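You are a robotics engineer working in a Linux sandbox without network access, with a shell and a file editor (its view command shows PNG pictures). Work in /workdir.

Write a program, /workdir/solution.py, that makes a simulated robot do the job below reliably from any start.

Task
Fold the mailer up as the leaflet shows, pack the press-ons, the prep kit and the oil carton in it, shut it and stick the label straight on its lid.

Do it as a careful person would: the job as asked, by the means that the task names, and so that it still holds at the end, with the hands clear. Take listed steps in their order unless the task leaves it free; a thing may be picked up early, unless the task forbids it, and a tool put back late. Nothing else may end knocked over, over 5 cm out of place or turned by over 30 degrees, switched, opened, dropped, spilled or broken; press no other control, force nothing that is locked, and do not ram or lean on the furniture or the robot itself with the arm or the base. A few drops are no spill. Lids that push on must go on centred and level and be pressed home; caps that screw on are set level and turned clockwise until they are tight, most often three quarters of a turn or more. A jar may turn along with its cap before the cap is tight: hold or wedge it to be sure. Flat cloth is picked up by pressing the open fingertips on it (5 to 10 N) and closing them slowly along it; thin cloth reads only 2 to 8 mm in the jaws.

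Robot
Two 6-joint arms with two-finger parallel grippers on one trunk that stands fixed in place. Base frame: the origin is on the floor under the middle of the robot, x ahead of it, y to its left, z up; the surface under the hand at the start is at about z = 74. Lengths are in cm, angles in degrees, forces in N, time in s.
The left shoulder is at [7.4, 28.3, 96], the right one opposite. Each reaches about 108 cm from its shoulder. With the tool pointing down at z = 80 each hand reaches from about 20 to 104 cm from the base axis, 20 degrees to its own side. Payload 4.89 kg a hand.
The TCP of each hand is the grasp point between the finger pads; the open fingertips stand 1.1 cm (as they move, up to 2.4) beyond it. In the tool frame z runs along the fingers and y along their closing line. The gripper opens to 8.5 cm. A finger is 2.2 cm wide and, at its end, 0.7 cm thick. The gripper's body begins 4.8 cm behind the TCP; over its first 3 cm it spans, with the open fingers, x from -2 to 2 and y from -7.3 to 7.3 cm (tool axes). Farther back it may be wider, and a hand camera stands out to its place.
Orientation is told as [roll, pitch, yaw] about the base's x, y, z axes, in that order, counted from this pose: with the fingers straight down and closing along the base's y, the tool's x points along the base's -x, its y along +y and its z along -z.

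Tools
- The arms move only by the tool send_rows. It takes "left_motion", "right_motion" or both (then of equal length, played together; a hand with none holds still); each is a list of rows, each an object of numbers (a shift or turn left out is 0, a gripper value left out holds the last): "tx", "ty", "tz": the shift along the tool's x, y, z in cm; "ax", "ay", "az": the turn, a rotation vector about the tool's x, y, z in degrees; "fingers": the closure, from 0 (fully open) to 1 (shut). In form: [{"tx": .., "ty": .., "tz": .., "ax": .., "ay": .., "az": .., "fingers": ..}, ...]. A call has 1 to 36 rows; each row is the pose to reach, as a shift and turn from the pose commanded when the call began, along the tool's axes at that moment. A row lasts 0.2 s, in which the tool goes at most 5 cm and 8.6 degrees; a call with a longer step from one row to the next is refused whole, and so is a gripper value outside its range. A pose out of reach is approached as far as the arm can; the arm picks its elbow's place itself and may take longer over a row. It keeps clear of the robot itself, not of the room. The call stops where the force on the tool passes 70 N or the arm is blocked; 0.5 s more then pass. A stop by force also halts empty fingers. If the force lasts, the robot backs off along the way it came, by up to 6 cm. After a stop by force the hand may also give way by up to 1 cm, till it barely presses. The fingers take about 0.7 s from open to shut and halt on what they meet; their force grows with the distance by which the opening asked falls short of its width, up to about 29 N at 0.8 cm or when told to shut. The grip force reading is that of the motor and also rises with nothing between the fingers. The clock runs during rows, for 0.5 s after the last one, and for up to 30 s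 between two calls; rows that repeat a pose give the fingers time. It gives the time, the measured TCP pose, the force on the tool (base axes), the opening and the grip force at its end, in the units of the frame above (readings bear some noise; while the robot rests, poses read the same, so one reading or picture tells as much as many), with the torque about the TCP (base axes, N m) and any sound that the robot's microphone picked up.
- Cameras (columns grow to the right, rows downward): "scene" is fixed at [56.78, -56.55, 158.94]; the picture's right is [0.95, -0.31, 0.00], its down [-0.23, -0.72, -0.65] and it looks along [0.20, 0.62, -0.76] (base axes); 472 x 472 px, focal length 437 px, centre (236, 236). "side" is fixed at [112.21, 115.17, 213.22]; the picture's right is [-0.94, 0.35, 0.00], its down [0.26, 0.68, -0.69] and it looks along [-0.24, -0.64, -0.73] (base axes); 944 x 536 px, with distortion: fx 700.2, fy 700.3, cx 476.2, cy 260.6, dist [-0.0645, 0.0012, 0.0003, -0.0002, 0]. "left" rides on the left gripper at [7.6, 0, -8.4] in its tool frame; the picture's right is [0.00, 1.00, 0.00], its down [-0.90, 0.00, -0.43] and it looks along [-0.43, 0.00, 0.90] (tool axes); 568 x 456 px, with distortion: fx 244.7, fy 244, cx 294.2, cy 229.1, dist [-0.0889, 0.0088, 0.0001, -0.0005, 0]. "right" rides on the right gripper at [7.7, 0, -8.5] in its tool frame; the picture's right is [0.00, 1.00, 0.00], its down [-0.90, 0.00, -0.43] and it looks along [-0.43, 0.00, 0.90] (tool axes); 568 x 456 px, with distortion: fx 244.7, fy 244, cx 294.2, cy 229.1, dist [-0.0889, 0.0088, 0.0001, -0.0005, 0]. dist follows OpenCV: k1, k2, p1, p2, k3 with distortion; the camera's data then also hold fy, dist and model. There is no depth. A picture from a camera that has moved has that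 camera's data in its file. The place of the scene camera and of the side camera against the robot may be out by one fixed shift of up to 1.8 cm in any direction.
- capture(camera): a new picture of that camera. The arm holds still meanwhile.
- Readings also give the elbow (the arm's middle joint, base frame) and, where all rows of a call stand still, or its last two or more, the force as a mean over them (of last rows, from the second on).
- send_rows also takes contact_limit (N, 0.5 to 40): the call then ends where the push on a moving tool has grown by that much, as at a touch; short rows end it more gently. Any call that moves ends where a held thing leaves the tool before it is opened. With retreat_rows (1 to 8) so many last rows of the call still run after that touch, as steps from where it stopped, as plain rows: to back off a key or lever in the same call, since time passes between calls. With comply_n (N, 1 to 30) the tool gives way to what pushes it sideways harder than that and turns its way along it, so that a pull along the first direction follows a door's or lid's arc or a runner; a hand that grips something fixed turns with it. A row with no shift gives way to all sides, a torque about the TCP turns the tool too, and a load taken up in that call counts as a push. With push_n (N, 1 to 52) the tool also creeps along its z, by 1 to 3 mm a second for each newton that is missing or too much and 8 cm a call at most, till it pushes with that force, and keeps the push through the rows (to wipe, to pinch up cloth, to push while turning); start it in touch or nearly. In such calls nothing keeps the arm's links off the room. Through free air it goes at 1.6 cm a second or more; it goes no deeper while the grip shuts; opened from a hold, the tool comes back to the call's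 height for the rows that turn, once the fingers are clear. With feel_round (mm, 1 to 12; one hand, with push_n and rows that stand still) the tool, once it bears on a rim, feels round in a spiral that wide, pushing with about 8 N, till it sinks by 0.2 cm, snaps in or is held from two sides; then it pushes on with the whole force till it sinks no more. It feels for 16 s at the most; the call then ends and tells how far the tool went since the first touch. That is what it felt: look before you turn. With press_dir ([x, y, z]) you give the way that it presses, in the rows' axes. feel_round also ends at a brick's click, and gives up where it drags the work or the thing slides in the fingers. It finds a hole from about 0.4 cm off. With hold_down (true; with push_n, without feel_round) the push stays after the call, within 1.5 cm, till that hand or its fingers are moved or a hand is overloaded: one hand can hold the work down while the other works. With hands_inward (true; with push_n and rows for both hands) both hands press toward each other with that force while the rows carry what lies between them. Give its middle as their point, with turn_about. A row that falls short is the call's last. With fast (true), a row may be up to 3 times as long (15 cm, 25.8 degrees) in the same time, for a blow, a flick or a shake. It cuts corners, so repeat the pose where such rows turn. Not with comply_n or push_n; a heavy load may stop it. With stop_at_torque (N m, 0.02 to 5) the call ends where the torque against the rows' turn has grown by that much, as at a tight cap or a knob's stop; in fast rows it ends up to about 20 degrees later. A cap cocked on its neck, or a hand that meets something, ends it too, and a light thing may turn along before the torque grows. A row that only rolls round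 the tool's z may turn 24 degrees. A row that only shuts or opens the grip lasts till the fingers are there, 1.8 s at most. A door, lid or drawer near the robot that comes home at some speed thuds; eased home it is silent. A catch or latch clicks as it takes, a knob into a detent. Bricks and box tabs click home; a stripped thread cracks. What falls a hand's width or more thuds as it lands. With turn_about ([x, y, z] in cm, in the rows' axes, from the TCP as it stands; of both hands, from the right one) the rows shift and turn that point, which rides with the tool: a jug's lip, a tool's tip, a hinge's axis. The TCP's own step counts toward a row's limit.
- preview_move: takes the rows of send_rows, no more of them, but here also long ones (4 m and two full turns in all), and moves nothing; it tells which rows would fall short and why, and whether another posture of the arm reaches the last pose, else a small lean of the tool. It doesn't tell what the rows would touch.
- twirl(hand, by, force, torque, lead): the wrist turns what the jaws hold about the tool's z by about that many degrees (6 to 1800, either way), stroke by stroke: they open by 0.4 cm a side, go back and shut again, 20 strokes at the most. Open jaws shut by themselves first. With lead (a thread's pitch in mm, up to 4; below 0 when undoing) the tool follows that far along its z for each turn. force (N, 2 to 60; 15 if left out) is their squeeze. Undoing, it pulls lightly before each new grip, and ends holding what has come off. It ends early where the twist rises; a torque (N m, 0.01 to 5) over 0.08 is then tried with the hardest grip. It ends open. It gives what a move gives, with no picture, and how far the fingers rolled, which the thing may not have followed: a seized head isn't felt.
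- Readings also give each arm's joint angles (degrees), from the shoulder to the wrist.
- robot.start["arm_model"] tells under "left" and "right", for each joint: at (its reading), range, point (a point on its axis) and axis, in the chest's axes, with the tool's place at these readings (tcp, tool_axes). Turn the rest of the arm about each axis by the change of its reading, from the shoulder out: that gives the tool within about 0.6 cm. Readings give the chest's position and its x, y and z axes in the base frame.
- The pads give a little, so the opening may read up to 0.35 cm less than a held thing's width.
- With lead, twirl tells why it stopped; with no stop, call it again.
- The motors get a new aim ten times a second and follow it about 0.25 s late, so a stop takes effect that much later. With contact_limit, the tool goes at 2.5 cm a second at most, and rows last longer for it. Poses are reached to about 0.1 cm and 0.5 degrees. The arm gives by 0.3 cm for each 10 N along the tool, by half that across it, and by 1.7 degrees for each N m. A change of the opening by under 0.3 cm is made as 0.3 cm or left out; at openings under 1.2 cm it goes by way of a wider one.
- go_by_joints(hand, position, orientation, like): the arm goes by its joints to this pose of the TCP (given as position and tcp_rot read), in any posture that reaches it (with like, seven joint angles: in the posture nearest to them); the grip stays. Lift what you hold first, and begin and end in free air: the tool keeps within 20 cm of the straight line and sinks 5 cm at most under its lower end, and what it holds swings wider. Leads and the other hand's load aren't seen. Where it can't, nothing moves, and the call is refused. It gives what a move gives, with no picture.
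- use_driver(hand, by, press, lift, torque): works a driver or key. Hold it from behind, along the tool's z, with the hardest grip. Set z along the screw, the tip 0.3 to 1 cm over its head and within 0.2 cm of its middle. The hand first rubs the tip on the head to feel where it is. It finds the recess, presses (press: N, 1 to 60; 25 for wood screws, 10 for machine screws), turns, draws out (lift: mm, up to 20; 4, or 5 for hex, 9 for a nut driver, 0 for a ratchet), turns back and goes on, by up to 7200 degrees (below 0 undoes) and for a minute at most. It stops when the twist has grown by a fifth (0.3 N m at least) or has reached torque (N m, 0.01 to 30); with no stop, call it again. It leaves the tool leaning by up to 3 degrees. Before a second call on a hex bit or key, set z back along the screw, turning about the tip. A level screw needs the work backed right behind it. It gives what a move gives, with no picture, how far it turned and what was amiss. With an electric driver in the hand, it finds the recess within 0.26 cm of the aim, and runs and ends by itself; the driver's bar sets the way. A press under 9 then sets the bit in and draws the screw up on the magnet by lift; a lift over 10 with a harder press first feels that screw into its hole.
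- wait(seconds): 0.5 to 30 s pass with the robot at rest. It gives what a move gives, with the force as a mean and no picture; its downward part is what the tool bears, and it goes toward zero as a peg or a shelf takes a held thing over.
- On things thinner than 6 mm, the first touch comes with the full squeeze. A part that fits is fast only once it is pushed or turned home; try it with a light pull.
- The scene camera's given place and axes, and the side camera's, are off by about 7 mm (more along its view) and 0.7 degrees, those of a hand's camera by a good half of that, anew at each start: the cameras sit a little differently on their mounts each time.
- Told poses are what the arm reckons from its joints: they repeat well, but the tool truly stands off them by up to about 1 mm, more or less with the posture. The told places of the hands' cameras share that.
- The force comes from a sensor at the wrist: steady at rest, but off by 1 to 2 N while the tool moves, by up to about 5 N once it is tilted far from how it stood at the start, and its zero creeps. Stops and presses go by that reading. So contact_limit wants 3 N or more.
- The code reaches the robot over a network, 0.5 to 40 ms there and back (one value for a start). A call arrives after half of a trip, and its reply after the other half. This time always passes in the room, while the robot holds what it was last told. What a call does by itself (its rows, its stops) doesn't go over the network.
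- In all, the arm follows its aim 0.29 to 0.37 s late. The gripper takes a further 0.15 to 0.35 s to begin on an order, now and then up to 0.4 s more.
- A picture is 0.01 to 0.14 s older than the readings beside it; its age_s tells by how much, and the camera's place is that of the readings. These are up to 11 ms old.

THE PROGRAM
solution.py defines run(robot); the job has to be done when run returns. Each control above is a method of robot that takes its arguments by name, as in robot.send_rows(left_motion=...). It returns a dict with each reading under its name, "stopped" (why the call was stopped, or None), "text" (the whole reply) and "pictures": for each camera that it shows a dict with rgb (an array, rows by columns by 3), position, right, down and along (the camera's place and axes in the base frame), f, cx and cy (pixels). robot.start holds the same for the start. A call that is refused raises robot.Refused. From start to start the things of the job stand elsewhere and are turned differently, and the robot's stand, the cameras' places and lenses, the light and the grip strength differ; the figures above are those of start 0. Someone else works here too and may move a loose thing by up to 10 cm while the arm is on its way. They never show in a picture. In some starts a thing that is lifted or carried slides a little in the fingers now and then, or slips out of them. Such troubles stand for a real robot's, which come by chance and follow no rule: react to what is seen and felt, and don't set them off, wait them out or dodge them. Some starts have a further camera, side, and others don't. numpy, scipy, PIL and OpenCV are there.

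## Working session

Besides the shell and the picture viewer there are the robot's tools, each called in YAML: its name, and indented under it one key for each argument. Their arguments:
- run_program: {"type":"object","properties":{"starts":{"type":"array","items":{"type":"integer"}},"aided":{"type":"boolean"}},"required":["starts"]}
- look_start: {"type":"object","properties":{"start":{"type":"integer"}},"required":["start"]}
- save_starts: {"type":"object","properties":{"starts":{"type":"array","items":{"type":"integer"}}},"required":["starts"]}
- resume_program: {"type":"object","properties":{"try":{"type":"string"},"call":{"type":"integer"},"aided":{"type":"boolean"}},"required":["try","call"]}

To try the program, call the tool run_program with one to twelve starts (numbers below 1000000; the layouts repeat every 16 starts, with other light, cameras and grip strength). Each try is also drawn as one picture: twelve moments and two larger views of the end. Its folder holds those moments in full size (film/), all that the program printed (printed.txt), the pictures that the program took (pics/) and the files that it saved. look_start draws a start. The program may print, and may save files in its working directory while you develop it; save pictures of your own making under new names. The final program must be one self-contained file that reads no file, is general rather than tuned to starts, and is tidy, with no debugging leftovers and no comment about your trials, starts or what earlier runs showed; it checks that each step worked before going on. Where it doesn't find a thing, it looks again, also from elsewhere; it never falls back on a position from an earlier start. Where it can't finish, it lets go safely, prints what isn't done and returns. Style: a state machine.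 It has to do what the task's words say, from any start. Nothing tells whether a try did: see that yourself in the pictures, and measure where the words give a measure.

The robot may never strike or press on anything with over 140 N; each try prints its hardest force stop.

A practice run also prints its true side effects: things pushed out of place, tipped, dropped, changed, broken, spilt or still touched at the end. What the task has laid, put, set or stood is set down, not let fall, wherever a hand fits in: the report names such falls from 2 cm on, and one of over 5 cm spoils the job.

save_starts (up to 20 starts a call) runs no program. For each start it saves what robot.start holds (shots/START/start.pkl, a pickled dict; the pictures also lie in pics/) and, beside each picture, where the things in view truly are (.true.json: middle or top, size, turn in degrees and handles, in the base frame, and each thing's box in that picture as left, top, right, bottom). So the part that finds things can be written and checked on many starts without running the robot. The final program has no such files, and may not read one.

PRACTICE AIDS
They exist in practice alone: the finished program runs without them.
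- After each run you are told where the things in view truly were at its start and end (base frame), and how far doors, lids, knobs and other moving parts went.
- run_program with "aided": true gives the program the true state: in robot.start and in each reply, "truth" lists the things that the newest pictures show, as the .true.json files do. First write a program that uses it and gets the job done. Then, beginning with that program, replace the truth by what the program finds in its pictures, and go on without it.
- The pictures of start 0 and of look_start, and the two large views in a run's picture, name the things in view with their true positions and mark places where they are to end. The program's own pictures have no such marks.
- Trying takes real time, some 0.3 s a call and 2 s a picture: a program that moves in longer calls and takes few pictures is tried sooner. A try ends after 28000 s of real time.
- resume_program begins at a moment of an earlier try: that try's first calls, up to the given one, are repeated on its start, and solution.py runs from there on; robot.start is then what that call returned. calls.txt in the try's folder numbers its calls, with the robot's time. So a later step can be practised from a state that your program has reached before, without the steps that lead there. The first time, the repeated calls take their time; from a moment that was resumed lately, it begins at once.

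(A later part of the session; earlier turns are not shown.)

```bash
cd /workdir; cat src/c_fold.py src/d_pack.py
```

```text
# ---------------------------------------------------------------- folding
# `side` is -1 for the mailer's left, where the left hand works, and 1 for its right;
# `end` is -1 for its front and 1 for its back.

PIVOT = vec(0, 5, 0)
FLAT_BLANK = np.vstack([cover(corners, 4.0) for corners in OUTLINES.values()])
FOLLOWING = 0.6  # the share of the fingers' way that the dragged blank makes
DRAG_SPOTS = [(0, -9), (0, 9), (0, 18), (0, 26.5), (12.5, 0), (-12.5, 0), (19.5, 0), (-19.5, 0)]


def wall_up(end, angle):
    """The way up along a wall that is folded by this angle."""
    return vec(0, end * cos(angle), sin(angle))


def wall_out(end, angle):
    return vec(0, end * sin(angle), -cos(angle))


def wall_point(end, angle, x, up):
    return vec(x, end * FLOOR_Y, BOARD / 2) + up * wall_up(end, angle)


def from_side(side, lean):
    """Tool axes for a hand that leans out to this side, its camera to the front."""
    return axes(leaning(lean, 90 - 90 * side), -Y)


def against(point, out, R):
    """Shut fingers whose tips touch a panel's face at `point` of its middle plane; `out` is the face's normal."""
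    pose = Pose(point, R)
    return pose.moved(out * (BOARD / 2 + pose.reach(out)))


def on_card(pose):
    return pose.moved(Z * (TABLE + BOARD + pose.reach(Z) - pose.tip[2]))


def come_down(H, hand, rest, force=4.0):
    """Lowers the fingertips on what should bear them at the pose `rest`."""
    H.travel(hand, rest.moved(1.0 * Z), 14)
    if not H.touch(hand, rest.moved(-1.0 * Z), force):
        raise Failure(f"the {hand} hand met nothing to press on")


def pin(H, hand, pose, force):
    come_down(H, hand, on_card(pose))
    H.hold_down(hand, force)


def plan_turn(box, goal, obstacles):
    """The frames by which the flat blank gets to the goal with the least brushing against other things."""
    start, end = (vec(*frame.point(PIVOT)[:2], frame.yaw) for frame in (box, goal))
    short, ways = wrap(goal.yaw - box.yaw), []
    for turn in (short, short - 360 * np.sign(short)):
        change = vec(*(end - start)[:2], turn)
        for stages in ([(1, 1, 1)], [(1, 1, 0), (0, 0, 1)], [(0, 1, 0), (1, 0, 0), (0, 0, 1)],
                       [(1, 0, 0), (0, 1, 0), (0, 0, 1)], [(0, 1, 0), (1, 0, 1)]):
            way = [start]
            for part in change * stages:
                n = int(np.ceil(max(np.linalg.norm(part[:2]) / 2.0, abs(part[2]) / 6.0)))
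                way += [way[-1] + part * i / n for i in range(1, n + 1)]
            way = [Frame(*values).shifted(*-PIVOT[:2]) for values in way]
            brushing = sum(max(0.0, 1.5 - gap(frame.spheres(FLAT_BLANK), obstacles)) for frame in way)
            ways.append((brushing + 0.3 * len(way), way))
    return min(ways, key=lambda option: option[0])[1]


def drag(H, way, near_edge):
    """Presses both hands on the flat blank and draws it along as much of the way as they can follow."""
    tracks = {}
    for hand, s in SIDE.items():
        R, around = axes(leaning(30, 115 * s), Z), np.vstack([H.obstacles["feeder"], H.obstacles["leaflet"]])
        for spot in DRAG_SPOTS:
            tracks[hand, spot] = []
            for frame in way:
                pose = on_card(Pose(frame.point([*spot, 0]), R))
                if pose.tip[0] < near_edge + 3 or reach_margin(hand, pose) < 6 or H.clearance(hand, pose, around) < 2:
                    break
                tracks[hand, spot].append(pose)
    options = []
    for a, b in itertools.permutations(DRAG_SPOTS, 2):
        apart = [left.tip[1] - right.tip[1] for left, right in zip(tracks["left", a], tracks["right", b])]
        count = next((i for i, distance in enumerate(apart) if distance < 15), len(apart))
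        if count > 1 and np.hypot(*np.subtract(a, b)) > 20:
            options.append((count, min(apart[:count]), {"left": a, "right": b}))
    if not options:
        raise Failure("the hands can't both reach the blank")
    count, _, spots = max(options, key=lambda option: option[:2])
    for hand in SIDE:
        come_down(H, hand, tracks[hand, spots[hand]][0])
    ways = {hand: tracks[hand, spots[hand]][:count] for hand in SIDE}
    ways = {hand: [pose.moved(H.aim[hand].tip - way[0].tip) for pose in way] for hand, way in ways.items()}
    down = [float(v) for v in H.aim["left"].R.T @ -Z]
    H.move_both({hand: way[0] for hand, way in ways.items()}, stay=3, push_n=12, press_dir=down)
    ways = {hand: [pose.moved(H.aim[hand].tip - way[0].tip) for pose in way] for hand, way in ways.items()}
    H.move_both(ways, step=1.0, push_n=12, press_dir=down)
    say(H, f'dragged {count}/{len(way)} {spots}', None, 'lr')  #D
    H.move_both({hand: H.aim[hand].moved(3 * Z) for hand in SIDE}, step=1.5)
    return way[int(FOLLOWING * count)]


def raise_front_wall(H, box, angle):
    """Bends the front wall up from `angle` and well past upright, so that it springs back to stand.

    While it is flat it has to jut out over the table's edge, for the fingers to get below its cut edge.
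    """
    x, ramp_axes, R = 3.5, axes(leaning(20, -90), -Y), axes(-Z, -Y)
    at_edge = Pose(wall_point(-1, angle, x, WALL) + ramp_axes @ vec(1.1, 0, 2.2), ramp_axes)
    pin(H, "left", box.pose(Pose([2, 3, 0], axes(leaning(45, 150), Z))), 26)
    H.travel("right", box.pose(at_edge.moved(vec(0, -2, 3.5))), 14)
    if H.touch("right", box.pose(at_edge.moved(-2 * Y)), 6.0, 0.5):
        raise Failure("the fingers can't get below the front wall's edge")
    if not H.touch("right", box.pose(at_edge.moved(1.0 * Y))):
        raise Failure("the fingers missed the front wall's edge")
    say(H, 'edge', box, 'r', 'fw')  #D
    for low in np.arange(angle, 45, 10):
        shift = box.R @ (WALL * (wall_up(-1, low + 10) - wall_up(-1, low)))
        H.push("right", -box.R @ wall_up(-1, low), 10, H.aim["right"].moved(shift), step=0.2)
        say(H, 'edge up', box, 'r', 'fw')  #D
    way = [against(wall_point(-1, a, x, (4.6 if a == 90 else 4.2) - sin(a - 90)), wall_out(-1, a), R)
           for a in range(90, 131, 10)]
    H.move("right", [box.pose(pose) for pose in way], step=0.6, stay=25)
    say(H, 'over', box, 'r', 'fw lfe rfe')  #D
    H.glide("right", box.pose(way[1]), box.pose(Pose([x, -11, 5.5], R)), step=1.5)
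    H.lift("left", 3)


def wall_pinch(x, angle, lean, camera):
    """Fingers astride the front wall, leaning along it by `lean`, the camera to the side `camera`."""
    up = wall_up(-1, angle)
    return Pose(wall_point(-1, angle, x, 3.7), axes(-cos(lean) * up - sin(lean) * X, camera * X), 3.0)


def take_card(H, hand, pose):
    """Comes astride a panel and pinches it."""
    H.travel(hand, pose.back(5.5), 14)
    if H.touch(hand, pose, 8.0, 0.5):
        raise Failure(f"the {hand} hand ran into something instead of coming astride the card")
    if not 0.12 < H.grip(hand, 0) < 0.6:
        raise Failure(f"the {hand} hand has no card between its fingers")


def leave_card(H, hand):
    H.grip(hand, 2.5)
    H.withdraw(hand, 6)


def slide(H, hand, box, goal, pinch):
    """Slides the mailer over the table by its pinched front wall."""
    held, turn = pinch.opened(0), wrap(goal.yaw - box.yaw)
    shares = np.linspace(0, 1, 2 + int(abs(turn) / 10))
    way = [Frame(*(box.origin + u * (goal.origin - box.origin))[:2], box.yaw + u * turn) for u in shares]
    H.move(hand, [frame.pose(held.moved(0.5 * Z)) for frame in way] + [goal.pose(held)], step=1.5, turn=5)


def rolled(pinch, side, angle, span):
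    """The pinch that lifts this side of the mailer by rolling it about its other end, `span` from the middle."""
    return pinch.opened(0).turned(-side * angle * Y, vec(-side * span, 0, 0))


def pin_right_side(H, box):
    pin(H, "right", box.pose(Pose([18.0, -1.0, 0], axes(leaning(45, 0), Z), 5.0)), 30)


def raise_back_wall(H, box, front):
    """Gets a finger under the tuck and swings the lid up, which folds the back wall."""
    R, pinch = from_side(-1, 55), wall_pinch(2.5, front, 20, -1)

    def behind_tuck(angles):
        return [box.pose(Pose(wall_point(1, a, -7.7, 19.6) + 1.25 * wall_out(1, a), R).back(-2.1)) for a in angles]

    take_card(H, "right", box.pose(pinch))
    H.move("right", box.pose(rolled(pinch, -1, 11, 23)), step=1.0)
    H.travel("left", box.pose(Pose([-10.6, 25.4, 1.4], R)), 14)
    H.move("left", box.pose(Pose([-5.6, 25.4, 1.4], R)), step=1.5)
    H.move("right", box.pose(rolled(pinch, -1, 1, 23)), step=1.0)
    leave_card(H, "right")
    pin(H, "right", box.pose(Pose([-2, 0, 0], from_side(1, 35))), 25)
    say(H, 'pinned', box, 'lr')  #D
    H.move("left", behind_tuck(np.linspace(14, 78, 10)), step=1.2, stay=10)
    H.move("left", behind_tuck(np.linspace(70, 35, 5)), step=2.0)
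    H.lift("right", 3)
    H.withdraw("right", 10)
    pin_right_side(H, box)
    H.move("left", behind_tuck(np.linspace(40, 126, 14)), step=1.5, stay=25)
    say(H, 'stage2', box, 'l')  #D
    H.move("left", behind_tuck(np.linspace(120, 60, 7)), step=2.0)
    H.withdraw("left", 12)


def overfold_back_wall(H, box, start):
    """Presses the leaning back wall far over while the right hand pins the blank, so that it stays upright."""
    def behind(angle):
        up, out = wall_up(1, angle), wall_out(1, angle)
        along = X - np.interp(angle, [70, 150], [0.55, 0.1]) * up - np.interp(angle, [70, 150], [0.32, 0.8]) * out
        return box.pose(against(wall_point(1, angle, -6.0, 4.6), out, axes(along, out)))

    aside = box.R @ (-11 * X)
    H.travel("left", behind(start).moved(aside), 14)
    H.move("left", behind(start), step=2.0)
    H.move("left", [behind(a) for a in np.linspace(start, 162, 12)], step=0.6, turn=6, stay=25)
    say(H, 'overfold', box, 'l')  #D
    H.move("left", [behind(a) for a in np.linspace(162, 76, 9)], step=1.5)
    H.glide("left", H.aim["left"].moved(aside))
    H.lift("right", 3)
    H.withdraw("right", 8)


def steady_front_wall(H, hand, box, angle):
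    """Pinches the front wall on the hand's own side and holds it upright. Gives that pinch."""
    s = SIDE[hand]
    take_card(H, hand, box.pose(wall_pinch(-4.5 * s, angle, -35 * s, s)))
    pinch = wall_pinch(-4.5 * s, 90, -35 * s, s).opened(0)
    H.move(hand, box.pose(pinch), step=0.6, turn=4)
    return pinch


def fold_flap(H, hand, box, end, wall, x, up):
    """Swings an ear or a wing far in with one fingertip, so that it springs back to a right angle."""
    side = -SIDE[hand]
    R, hinge = from_side(side, 55), wall_point(end, wall, side * x, up)

    def behind(angle):
        along = side * cos(angle) * X - sin(angle) * wall_out(end, wall)
        out = side * sin(angle) * X + cos(angle) * wall_out(end, wall)
        return box.pose(against(hinge + 3.8 * along, out, R))

    start = behind(0).moved(2.6 * end * box.R[:, 1])
    H.travel(hand, start.back(6), 12)
    H.move(hand, start, step=2.0)
    H.move(hand, [behind(a) for a in np.linspace(0, 158, 16)], step=0.8, stay=25)
    say(H, 'flap', box, hand[0])  #D
    H.move(hand, [behind(a) for a in np.linspace(140, 65, 6)], step=1.5)
    H.withdraw(hand, 8)


def beside_panel(side):
    """Fingertips on the table next to the flat side panel's end."""
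    return Pose([side * 25.0, -0.5, 1.0], from_side(side, 50))


def astride_side(side, inner, outer, z, lean=0):
    """Fingers astride a side wall, at these distances from the mailer's middle."""
    return Pose([side * (inner + outer) / 2, -0.5 + lean / 14, z], axes(leaning(lean, -90), -Y), outer - inner)


def roll_side(H, hand, box, pinch, span):
    """Raises a side panel from below and rolls it over the ears, while the other hand holds the front wall."""
    holder, side = OTHER[hand], -SIDE[hand]
    out = side * X

    def rising(angle):
        along, under = cos(angle) * out + sin(angle) * Z, sin(angle) * out - cos(angle) * Z
        return against(vec(side * FLOOR_X, -0.5, BOARD / 2) + 11.8 * along, under, from_side(side, 50))

    def rolling(angle, lean, width):
        along, face = cos(angle) * Z - sin(angle) * out, sin(angle) * Z + cos(angle) * out
        crease = vec(side * np.interp(angle, [0, 60], [9.33, 8.8]), -0.5, 6.75)
        finger = against(crease + np.interp(angle, [0, 90], [5.0, 4.2]) * along, face, from_side(side, lean))
        return Pose(finger.tip + (width / 2) * (cos(lean) * out - sin(lean) * Z), finger.R, width)

    H.move(holder, box.pose(rolled(pinch, side, np.degrees(4.0 / (23 + span)), span)), step=1.0)
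    H.travel(hand, box.pose(beside_panel(side)), 12)
    H.move(hand, box.pose(beside_panel(side).moved(-4 * out)), step=1.5)
    H.move(holder, box.pose(pinch), step=1.0)
    H.move(hand, [box.pose(rising(a)) for a in (15, 30, 45, 60, 70, 80, 90)], step=1.2)
    say(H, 'rise', box, hand[0])  #D
    way = [rolling(*p) for p in ((15, 42, 0), (30, 34, 1.5), (45, 25, 3), (60, 16, 4.5), (75, 8, 5.5), (90, 0, 5.5))]
    way += [astride_side(side, *p) for p in ((5.0, 10.3, 5.6), (5.4, 9.8, 4.6), (5.7, 9.6, 3.4, 15), (5.8, 9.6, 2.1, 32))]
    H.move(hand, [box.pose(pose) for pose in way], step=0.6, turn=4, stay=2)
    say(H, 'roll', box, hand[0])  #D


def lock_side(H, hand, box):
    """Squeezes the rolled side wall together and presses it down till its tabs click into the floor."""
    side, clicks = -SIDE[hand], H.clicks
    for attempt in range(3):
        for inner, outer, z in ((6.8, 9.6, 1.8), (7.7, 9.6, 1.8), (9.1, 9.1, 2.0 + 0.4 * attempt)):
            H.move(hand, box.pose(astride_side(side, inner, outer, z, 32)), step=0.1, stay=4)
        say(H, 'closed', box, hand[0], 'riw rwt row liw lwt low')  #D
        if H.width(hand) < 1.2:
            H.push(hand, -Z, 42, stay=10)
            H.push(hand, -Z, 34, H.aim[hand].opened(1.7), stay=10)
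            say(H, 'press', box, hand[0], 'riw rwt row liw lwt low')  #D
        H.move(hand, box.pose(astride_side(side, 7.5, 10.5, 2.4, 32)), step=0.3, stay=3)
        if H.clicks >= clicks + 2:
            break
    H.withdraw(hand, 7)
    return H.clicks >= clicks + 2


# ---------------------------------------------------------------- packing

# in the mailer's frame: the middle of the underside, the heading of the camera's end, the roll about the long axis
STOWED = {"press-ons": (vec(-3.0, 0.45, BOARD), -90, 10), "prep kit": (vec(3.7, 0.5, BOARD), -90, -8),
          "oil carton": (vec(0.2, -2.0, 2.0), 180, 0)}
GRASP_LEAN = {"press-ons": 15, "prep kit": 15, "oil carton": 0}
# turns of the hand about a thing's long and short axes, by which the arm reaches farther
UPRIGHT = (0, 0)
TILTS = [UPRIGHT] + [(roll, pitch) for roll in (0, -8, 8) for pitch in (-30, -45)]


def good_spheres(name, place):
    length, width, height = GOODS[name]
    points = [(x, y, height - 0.8) for x in np.linspace(0.8 - length / 2, length / 2 - 0.8, 7)
              for y in np.linspace(0.8 - width / 2, width / 2 - 0.8, 3)]
    return np.c_[place.point(points), np.full(len(points), 1.0)]


def grasp(name, tilt=UPRIGHT):
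    """Open fingers astride one of the goods, in its own frame, the wrist leaning along it."""
    R, width = rot(tilt[0] * X) @ axes(leaning(GRASP_LEAN[name] + tilt[1], 0), X), GOODS[name][1] + 2.2
    return Pose([0, 0, 0.35 + 1.1 * abs(R[2, 0]) + width / 2 * abs(R[2, 1])], R, width)


def over_good(tilt=UPRIGHT):
    """The hand's camera over a thing, in the thing's frame."""
    return Pose([-6.0, 0, 13], axes(-Z, X), OPEN).turned(vec(tilt[0], tilt[1] / 2, 0), 0 * Z)


def grasp_room(H, name, place, tilt=UPRIGHT):
    """How much room the left hand has, in its joints and round it, to take a thing at this place."""
    around, poses = H.surroundings("left", without=(name,)), [place.pose(grasp(name, tilt)), place.pose(over_good(tilt))]
    return min(3.0, *(min(reach_margin("left", pose) / 8, gap(spheres("left", pose), around)) for pose in poses))


def handiest(H, name, place):
    """The thing's frame or its half turn, and the tilt, with which the hand takes it best."""
    def merit(option):
        frame, tilt = option
        room = grasp_room(H, name, frame, tilt)
        return min(room, 0.6) + 0.1 * room - 0.03 * frame.R[0, 0] - 0.3 * (tilt != UPRIGHT) - 0.2 * (tilt[0] != 0)

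    return max(itertools.product([place, place.shifted(0, 0, 180)], TILTS), key=merit)


def pick(H, name, place, tilt):
    pose, width = place.pose(grasp(name, tilt)), GOODS[name][1]
    H.glide("left", pose.moved(2.2 * Z), step=3.0)
    if H.touch("left", pose, 6.0, 0.5):
        if H.aim["left"].tip[2] > pose.tip[2] + 0.6:
            raise Failure(f"the fingers came down on something beside the {name}")
        H.lift("left", 0.25)
    if abs(H.grip("left", width - 1.0) - width + 0.1) > 0.45:
        raise Failure(f"the fingers missed the {name}")
    held = good_spheres(name, place)
    H.load["left"] = np.c_[(held[:, :3] - pose.tip) @ pose.R, held[:, 3]]
    H.obstacles[name] = held[:0]
    H.lift("left", 2.5)


def set_down(H, name, pose, above, nudge=None):
    """Lowers the held thing from this height till it rests, nudges it and lets go. Fails if it catches on the way."""
    pose = pose.opened(H.aim["left"].width)
    H.travel("left", pose.moved(above * Z), 2.5)
    if not H.touch("left", pose.moved(1.0 * Z), 4.0, 0.5):
        H.touch("left", pose.moved(-1.0 * Z), 3.5, 0.15)
    say(H, f'down {H.aim["left"].tip[2] - pose.tip[2]:.2f}', None, 'l', 'none')  #D
    if H.aim["left"].tip[2] > pose.tip[2] + 2.1:
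        H.lift("left", 3)
        raise Failure(f"the {name} caught on something on the way down")
    H.load["left"] = None
    if nudge is not None:
        H.move("left", [H.aim["left"].moved(0.2 * Z), H.aim["left"].moved(0.2 * Z + nudge)], step=0.2)
    H.grip("left", GOODS[name][1] + 0.7)
    H.lift("left", above, 2.0)


def stowed_pose(name):
    """The hand's pose in the mailer's frame when the thing that it holds comes to rest inside."""
    at, towards, roll = STOWED[name]
    turn, held = rot(towards * Z), grasp(name)
    held = Pose(at + turn @ held.tip, turn @ held.R, GOODS[name][1] - 1.0).turned(roll * Y, at)
    return held.moved(GOODS[name][1] / 2 * sin(abs(roll)) * Z)
```

```bash
cd /workdir; cat src/e_shut.py; cat dev/aid.py dev/mk.py dev/sub.py dev/ld.py
```

```text
# ---------------------------------------------------------------- shutting

def lid_point(lid, x, along):
    return wall_point(1, 90, x, WALL) + along * wall_up(1, 90 + lid)


def tuck_point(lid, tuck, x, along):
    return lid_point(lid, x, LID) + along * wall_up(1, 90 + lid + tuck)


def tuck_pinch(hand, lid, tuck):
    """Fingers astride the tuck of the open lid, leaning towards the hand's own side."""
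    s, up = SIDE[hand], wall_up(1, 90 + lid + tuck)
    return Pose(tuck_point(lid, tuck, -s * 1.0, 3.0), axes(-cos(35) * up + s * sin(35) * X, s * X), 3.0)


def steady_lid(H, hand, box, lid, tuck):
    """Pinches the tuck and holds the lid upright."""
    take_card(H, hand, box.pose(tuck_pinch(hand, lid, tuck)))
    H.move(hand, box.pose(tuck_pinch(hand, 0, tuck).opened(0)), step=0.6, turn=4)


def hold_box(H, box):
    """Keeps the right hand pressing on top of the right side wall."""
    rest = box.pose(Pose([8.9, -1.0, 7.5], from_side(1, 66)))
    H.travel("right", rest.moved(box.R @ vec(3, 0, 1.2)))
    H.move("right", rest.moved(1.0 * Z))
    if not H.touch("right", rest.moved(-0.8 * Z), 5):
        raise Failure("the right hand missed the side wall")
    H.hold_down("right", 20)


def bend_tuck(H, box, lid, tuck):
    def bent(angles):
        return [box.pose(tuck_pinch("left", 0, a).opened(0)) for a in angles]

    steady_lid(H, "left", box, lid, tuck)
    H.move("left", bent(np.linspace(tuck, 82, 15)), step=1.5, turn=6, stay=10)
    H.move("left", bent(np.linspace(76, 46, 6)), step=1.5, turn=6)
    leave_card(H, "left")


def tuck_in(H, box, lid, tuck):
    """Clamps lid and tuck between the open fingers, leads the tuck in behind the front wall and presses the lid home."""
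    x = -1.0

    def clamping(lid, tuck, off=0.0):
        upper = lid_point(lid, x, LID - 3.3) + BOARD / 2 * wall_out(1, 90 + lid)
        lower = tuck_point(lid, tuck, x, 3.3) + (BOARD / 2 + off) * wall_out(1, 90 + lid + tuck)
        lean, width = max(lid + tuck / 2 - 90, -10), np.linalg.norm(upper - lower)
        return box.pose(Pose(lower + width / 2 * vec(0, cos(lean), sin(lean)), axes(leaning(lean, -90), -X), width))

    def pressing(lid):
        lean, width = np.interp(lid, [68, 90], [33, 10]), np.interp(lid, [68, 76], [4.4, 6.5])
        upper = lid_point(lid, x, LID - np.interp(lid, [68, 90], [3.3, 2.0])) + BOARD / 2 * wall_out(1, 90 + lid)
        return box.pose(Pose(upper - width / 2 * vec(0, cos(lean), sin(lean)), axes(leaning(lean, -90), -X), width))

    stages = [(0, 70), (12, 82), (26, 92), (36, 108), (46, 119), (56, 119), (62, 116), (68, 110)]
    stages = [(lid, tuck)] + [stage for stage in stages if stage[0] > lid - 8 and stage[1] > tuck]
    H.travel("left", clamping(lid, tuck, 2.5), 28)
    way = [clamping(*angles) for a, b in zip(stages, stages[1:]) for angles in np.linspace(a, b, 5)[1:]]
    H.move("left", way, step=0.6, turn=5)
    say(H, 'clamped', box, 'l', 'lid tf llw rlw')  #D
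    H.move("left", [pressing(a) for a in (70, 73, 76, 80, 84, 87)], step=0.4, turn=4)
    H.push("left", -Z, 10, stay=25)
    say(H, 'pressed', box, 'l', 'lid tf llw rlw')  #D
    H.lift("left", 5, 0.7)


# ---------------------------------------------------------------- labelling

LID_TOP = 6.72
LABEL_PLACE = vec(2.5, 0, LID_TOP)
LABEL_HOLD = axes(leaning(55, -90), X)
LABEL_FREE, LABEL_SLOPE = 6.85, 40.0


def feeder_spheres(label):
    body = [(x, y + FEEDER_BEHIND, z, 2.3) for x in (-2.8, 0, 2.8) for y in (-3, 0, 3) for z in (0.3, 2.6)]
    body = vec(*body, *((x, y, LABEL_Z - 0.8, 1.4) for x in (-2, 0, 2) for y in (-3, -1, 1, 3, 5)))
    return label.spheres(body)


def over_label(label):
    return label.pose(Pose([0, -6, 15], axes(leaning(35, -90), X), OPEN))


def peel_label(H, label):
    """Pinches the label's free end, as flatly as the arm can, and lifts it off the feeder."""
    def at(y, z, width):
        return label.pose(Pose([0, y, z], axes(leaning(lean, -90), X), width))

    for lean in (55, 50, 45, 40, 35):
        if reach_margin("right", at(-7, LABEL_Z, 3.0)) > 3:
            break
    H.glide("right", at(-7.5, LABEL_Z + 2, 3.0), at(-7, LABEL_Z, 3.0), step=2.5)
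    if H.touch("right", at(-2.6, LABEL_Z, 3.0), 5.0, 0.5):
        raise Failure("the fingers ran into the feeder")
    H.move("right", [at(-2.6, LABEL_Z + 0.2, 2.0), at(-2.6, LABEL_Z + 0.5, 1.0), at(-2.6, LABEL_Z + 0.8, 0)], stay=5)
    say(H, 'pinched', label, 'r', 'none')  #D
    H.move("right", at(-2.6, LABEL_Z + 7.5, 0), step=0.6)
    H.load["right"] = vec(*([x, 0, z, 1.5] for x in (-2, 2) for z in (1.5, 3.5, 5.5)))


def held_label(hand, values):
    """The part of the label that stands out of the fingers: shifted across and along, skewed, and sloping."""
    across, along, skew, slope = values
    outline = vec(*((x, 0, z) for x, z in oblong(-LABEL[0] / 2, LABEL[0] / 2, 0.3 - along, LABEL_FREE)))
    outline = (outline @ rot(skew * Y).T + [across, 0, along]) @ rot((35 - slope) * X).T
    return [hand.tip + outline @ hand.R.T]


def find_held_label(views, hand):
    """How the label lies in the fingers: shifted across and along, and skewed; or None."""
    covers = overlap(views, "white", "pink")
    values, _ = climb(lambda v: covers(held_label(hand, v)), [0, 0, 0, LABEL_SLOPE], [0.6, 0.6, 6, 0], 2)
    values, quality = fit(views, lambda v, eye: held_label(hand, v), "white", values, vec(0.5, 0.5, 6, 3), (8, 4, 2))
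    LAST['quality'], LAST['values'] = quality, values  #D
    return values[:3] if quality > 0.4 else None


def laying(box, slope, held=(0, 0, 0), lift=0.0):
    """The hand's pose with the label's far edge at its place on the lid and the label rising from there."""
    across, along, skew = held
    grip = LABEL_PLACE + vec(0, LABEL[1] / 2 + 0.15, lift) + LABEL_FREE * vec(0, -cos(slope), sin(slope))
    R = LABEL_HOLD @ rot(-skew * Y)
    return box.pose(Pose(grip - R @ vec(across, 0, along), R))


def dabbing(box, y):
    R = axes(leaning(40, 180), Z)
    return box.pose(Pose(LABEL_PLACE + vec(0.84, y, 0.73), R))


def stick_label(H, box, held):
    """Lays the label down from its far edge on, holds it there, lets go of it and presses it on all along."""
    H.move("right", [laying(box, LABEL_SLOPE, held, 1.4)] + [laying(box, a, held) for a in (40, 30, 18, 8)], step=0.3)
    H.load["right"] = None
    come_down(H, "left", dabbing(box, 2.8))
    H.hold_down("left", 8)
    hold = H.aim["right"]
    up = hold.R[:, 1] * np.sign(hold.R[2, 1])
    H.move("right", [Pose(hold.tip + width / 2 * up, hold.R, width) for width in (0.7, 1.4, 2.0)], stay=4)
    H.move("right", H.aim["right"].moved(-5 * box.R[:, 1]), step=0.25)
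    H.withdraw("right", 8)
    for y in (1.3, -0.2, -1.7, -3.4, 3.6):
        H.move("left", [H.aim["left"].moved(2 * Z), dabbing(box, y).moved(1.7 * Z), dabbing(box, y).moved(0.6 * Z)], step=1.0)
        H.touch("left", dabbing(box, y).moved(-0.8 * Z))
        H.push("left", -Z, 8, stay=3)
    H.lift("left", 3)
    H.withdraw("left", 8)


import pickle, base64, zlib
TRUTH, LAST, NCALL, RAW, DUMPS = {}, {}, [0], [], [0]
STRICT, UNTIL, SAVED = True, None, None
def _note(o):
    t = o.get('truth')
    if t:
        t = t['things'] if isinstance(t, dict) else t
        for x in TRUTH.values(): x['fresh'] = False
        for x in t: TRUTH[x['name']] = dict(x, fresh=True)
class Counted:
    def __init__(s, robot): s.r = robot; s.start = robot.start; s.Refused = robot.Refused; _note(robot.start)
    def __getattr__(s, name):
        def call(**k):
            o = getattr(s.r, name)(**k); NCALL[0] += 1; _note(o)
            st = o.get('stopped')
            if st and not ('changed by' in st and 'contact_limit' in k) and 'left the tool' not in st: print('   STOP', NCALL[0], st[8:200])
            m = re.search(r"heard:[^.\n]*", o.get('text', ''))
            if m: print('   SOUND', NCALL[0], m.group(0))
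            if name == 'capture': RAW.append((k['camera'], o['pictures'][k['camera']])); del RAW[:-14]
            return o
        return call
def short(n):
    n = n.split()[1:]
    return n[0] if len(n) == 1 else ''.join(w[0] for w in n)
KEY = {'front': 'fw', 'back': 'bw', 'lid': 'lid', 'tuck': 'tf', **{f'{s} {p}': s[0] + k for s in SIDE for p, k in (('front ear', 'fe'), ('back ear', 'be'), ('wing', 'lw'), ('outer', 'ow'), ('top', 'wt'), ('inner', 'iw'))}}
def ang(n): return next((x['now'] for x in TRUTH.values() if 'now' in x and short(x['name']) == n), np.nan)
def say(H, tag, M=None, hands='', only=None):
    out = f" [{tag}] c{NCALL[0]} "
    for h in [h for h in SIDE if h[0] in hands]:
        tip, F = H.pose(h).tip, np.array(H.state[h + '_ft_force'], float)
        if M: tip, F = M.local(tip), F @ M.R
        out += f"{h[0].upper()}{np.round(tip, 1).tolist()} F{np.round(F).astype(int).tolist()} w{H.width(h):.2f} ".replace(', ', ',')
    m = TRUTH.get('mailer')
    if m and M and m['fresh']: out += f"off{np.round(M.local(m['centre'])[:2], 1).tolist()}{wrap(m['yaw'] - M.yaw):.0f} ".replace(', ', ',')
    a = [f"{short(x['name'])}={x['now']:.0f}" for x in TRUTH.values() if 'now' in x and x['fresh'] and (short(x['name']) in only.split() if only else abs(x['now']) > 3 and abs(x['now'] - 90) > 3)]
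    print(out + ' '.join(sorted(a)))
def snap(H, *cams):
    for c in cams: H.robot.capture(camera=c)
def err(F, name, per=360):
    t = TRUTH.get(name)
    if not t or F is None: return '?'
    return f"({F.origin[0] - t['centre'][0]:.2f},{F.origin[1] - t['centre'][1]:.2f},{wrap(F.yaw - t['yaw'], per):.1f}{'' if t['fresh'] else ' old'})"
def dump(job, kind, n, **more):
    DUMPS[0] += 1
    pickle.dump(dict(raw=RAW[-n:], mounts=job.mounts, box=job.box and job.box.values, folds=dict(job.folds), truth=TRUTH, **more), open(f'{kind}{NCALL[0]:03d}.pkl', 'wb'))
def seen(job, views, creases):
    print(f" look c{NCALL[0]} {np.round(job.box.values, 1)} err{err(job.box, 'mailer')} q{LAST['quality']:.2f}", *[f"{c}={job.folds[c]:.0f}/{ang(KEY[c]):.0f}" for c in creases])
    dump(job, 'look', len(views), creases=creases)
def seen_all(job, views):
    print(' table', np.round(job.table), 'bench', job.bench.values, 'box', np.round(job.box.values), err(job.box, 'mailer'), *[err(p, n, 180) for n, p in job.goods.items()], err(job.label, 'label'), 'leaflet', np.round(job.leaflet.values))
    dump(job, 'all', len(views))
def seen_good(job, name):
    t = TRUTH.get(name)
    if name in job.packed and t: print(f"  {name} lies", np.round(job.box.local(t['centre']), 1), round(wrap(t['yaw'] - job.box.yaw)), t['tilt'], t['foot_top_z'])
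    else: print(f"  {name} c{NCALL[0]}", np.round(job.goods[name].values), err(job.goods[name], name, 180)); dump(job, 'good', 1, name=name)
def seen_held(job, name):
    job.view('right'); t = TRUTH.get(name)
    if t: print(f"  {name} held", np.round(job.box.local(t['centre']), 1), round(wrap(t['yaw'] - job.box.yaw)), t['tilt'])
    p = job.hands.pose('left'); dump(job, 'held', 1, name=name, hand=(p.tip, p.R, p.width))
def seen_label(job, views=None, held=None):
    t = TRUTH.get('label')
    print('  label', err(job.label, 'label'), t and (np.round(job.box.local(t['centre']), 2), round(wrap(t['yaw'] - job.box.yaw)), t['tilt'], t['foot_top_z']), views and (np.round(LAST['values'], 2), LAST['quality']))
    p = job.hands.pose('right'); dump(job, 'label', 1, hand=(p.tip, p.R, p.width))
def freeze(o):
    if isinstance(o, Frame): return ('Frame', o.values)
    if isinstance(o, Pose): return ('Pose', o.tip, o.R, o.width)
    return {k: freeze(v) for k, v in o.items()} if isinstance(o, dict) else o
def thaw(o):
    if isinstance(o, tuple) and o and isinstance(o[0], str): return Frame(*o[1]) if o[0] == 'Frame' else Pose(*o[1:]) if o[0] == 'Pose' else o
    return {k: thaw(v) for k, v in o.items()} if isinstance(o, dict) else o
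def checkpoint(job, state, unsure):
    H = job.hands
    print(f"== {state} c{NCALL[0]} t={H.state['clock']:.0f}")
    pickle.dump((state, unsure, NCALL[0], freeze({k: v for k, v in job.__dict__.items() if k != 'hands'}), freeze({k: v for k, v in H.__dict__.items() if k not in ('robot', 'state')})), open(f'cp{NCALL[0]:03d}.pkl', 'wb'))
    return state != UNTIL
def restore(job, state, unsure):
    job.hands.robot = Counted(job.hands.robot)
    if SAVED:
        state, unsure, NCALL[0], a, b = pickle.loads(zlib.decompress(base64.b64decode(SAVED)))
        job.__dict__.update(thaw(a)); job.hands.__dict__.update(thaw(b))
    return job, state, unsure
import builtins
LOG = []
def print(*a, end='\n'):
    t = ' '.join(map(str, a)) + end
    with open('log.txt', 'a') as f: f.write(t)
    if not t.startswith((' ', '==')): builtins.print(f'c{NCALL[0]}', t[:260], end='' if len(t) <= 260 else '\n')
#!/usr/bin/env python3
"""mk.py final | mk.py [from=runs/X/cpNNN.pkl] [until=state] [strict=0] [extra=file]"""
import sys,base64,zlib,py_compile,os
os.chdir('/workdir')
src=''.join(open(f'src/{n}.py').read() for n in 'a_geom a_model a_sight b_hands c_fold d_pack e_shut f_job'.split())
if sys.argv[1:]==['final']:
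    src=''.join(l for l in src.splitlines(True) if not l.rstrip().endswith('#D'))
else:
    o=dict(a.split('=',1) for a in sys.argv[1:]); src+=open('dev/aid.py').read()
    if 'from' in o: src+=f"SAVED={base64.b64encode(zlib.compress(open(o['from'],'rb').read()))!r}\n"
    src+=f"UNTIL={o.get('until')!r}\nSTRICT={o.get('strict','1')=='1'}\n"
    if 'extra' in o: src+=open(o['extra']).read()
open('solution.py','w').write(src); py_compile.compile('solution.py',doraise=True)
def sub(f,*pairs):
    f='/workdir/src/'+f if '/' not in f else f
    s=open(f).read()
    for p in pairs:
        if len(p)==3:
            a,e,b=p; assert s.count(a)==1,(f,a,s.count(a)); i=s.index(a); j=s.index(e,i+1); s=s[:i]+b+s[j:]
        else:
            a,b=p; assert s.count(a)==1,(f,a,s.count(a)); s=s.replace(a,b)
    open(f,'w').write(s)
import sys,pickle,time,glob; sys.path.insert(0,'/workdir/dev'); from dry import *
g=load([f'/workdir/src/{n}.py' for n in 'a_geom a_model a_sight b_hands c_fold d_pack e_shut f_job'.split()]); g['LAST']={}; globals().update(g)
np.set_printoptions(precision=2,suppress=True,linewidth=160)
def D(f):
    d=pickle.load(open(f,'rb')); d['views']=[View(h,p,d['mounts']) for h,p in d['raw']]; d['B']=Frame(*d['box']) if d['box'] is not None else None; return d
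def draw(view,rgb,faces,col=(0,255,0)):
    im=rgb.copy()
    for f in faces: cv2.polylines(im,[np.round(view.project(f)*16).astype(np.int32)],True,col,1,cv2.LINE_AA,4)
    return im
def undist(p):
    f,(rows,columns)=p['f'],p['rgb'].shape[:2]
    lens=vec([f,0,p['cx']],[0,p.get('fy',f),p['cy']],[0,0,1]); ideal=vec([f,0,columns*.6],[0,f,rows*.6],[0,0,1])
    u,v=cv2.initUndistortRectifyMap(lens,np.array(p.get('dist',np.zeros(5))),None,ideal,(int(1.2*columns),int(.96*rows)),cv2.CV_32FC1)
    return cv2.remap(p['rgb'],u,v,cv2.INTER_CUBIC)
def save(ims,cols,path='/workdir/v/m.png'):
    h=max(i.shape[0] for i in ims); w=max(i.shape[1] for i in ims)
    ims=[np.pad(i if i.ndim==3 else np.dstack([i]*3),((0,h-i.shape[0]),(0,w-i.shape[1]),(0,0))) for i in ims]
    ims+= [ims[0]*0]*(-len(ims)%cols)
    cv2.imwrite(path,np.vstack([np.hstack(ims[k:k+cols]) for k in range(0,len(ims),cols)])[...,::-1])
```

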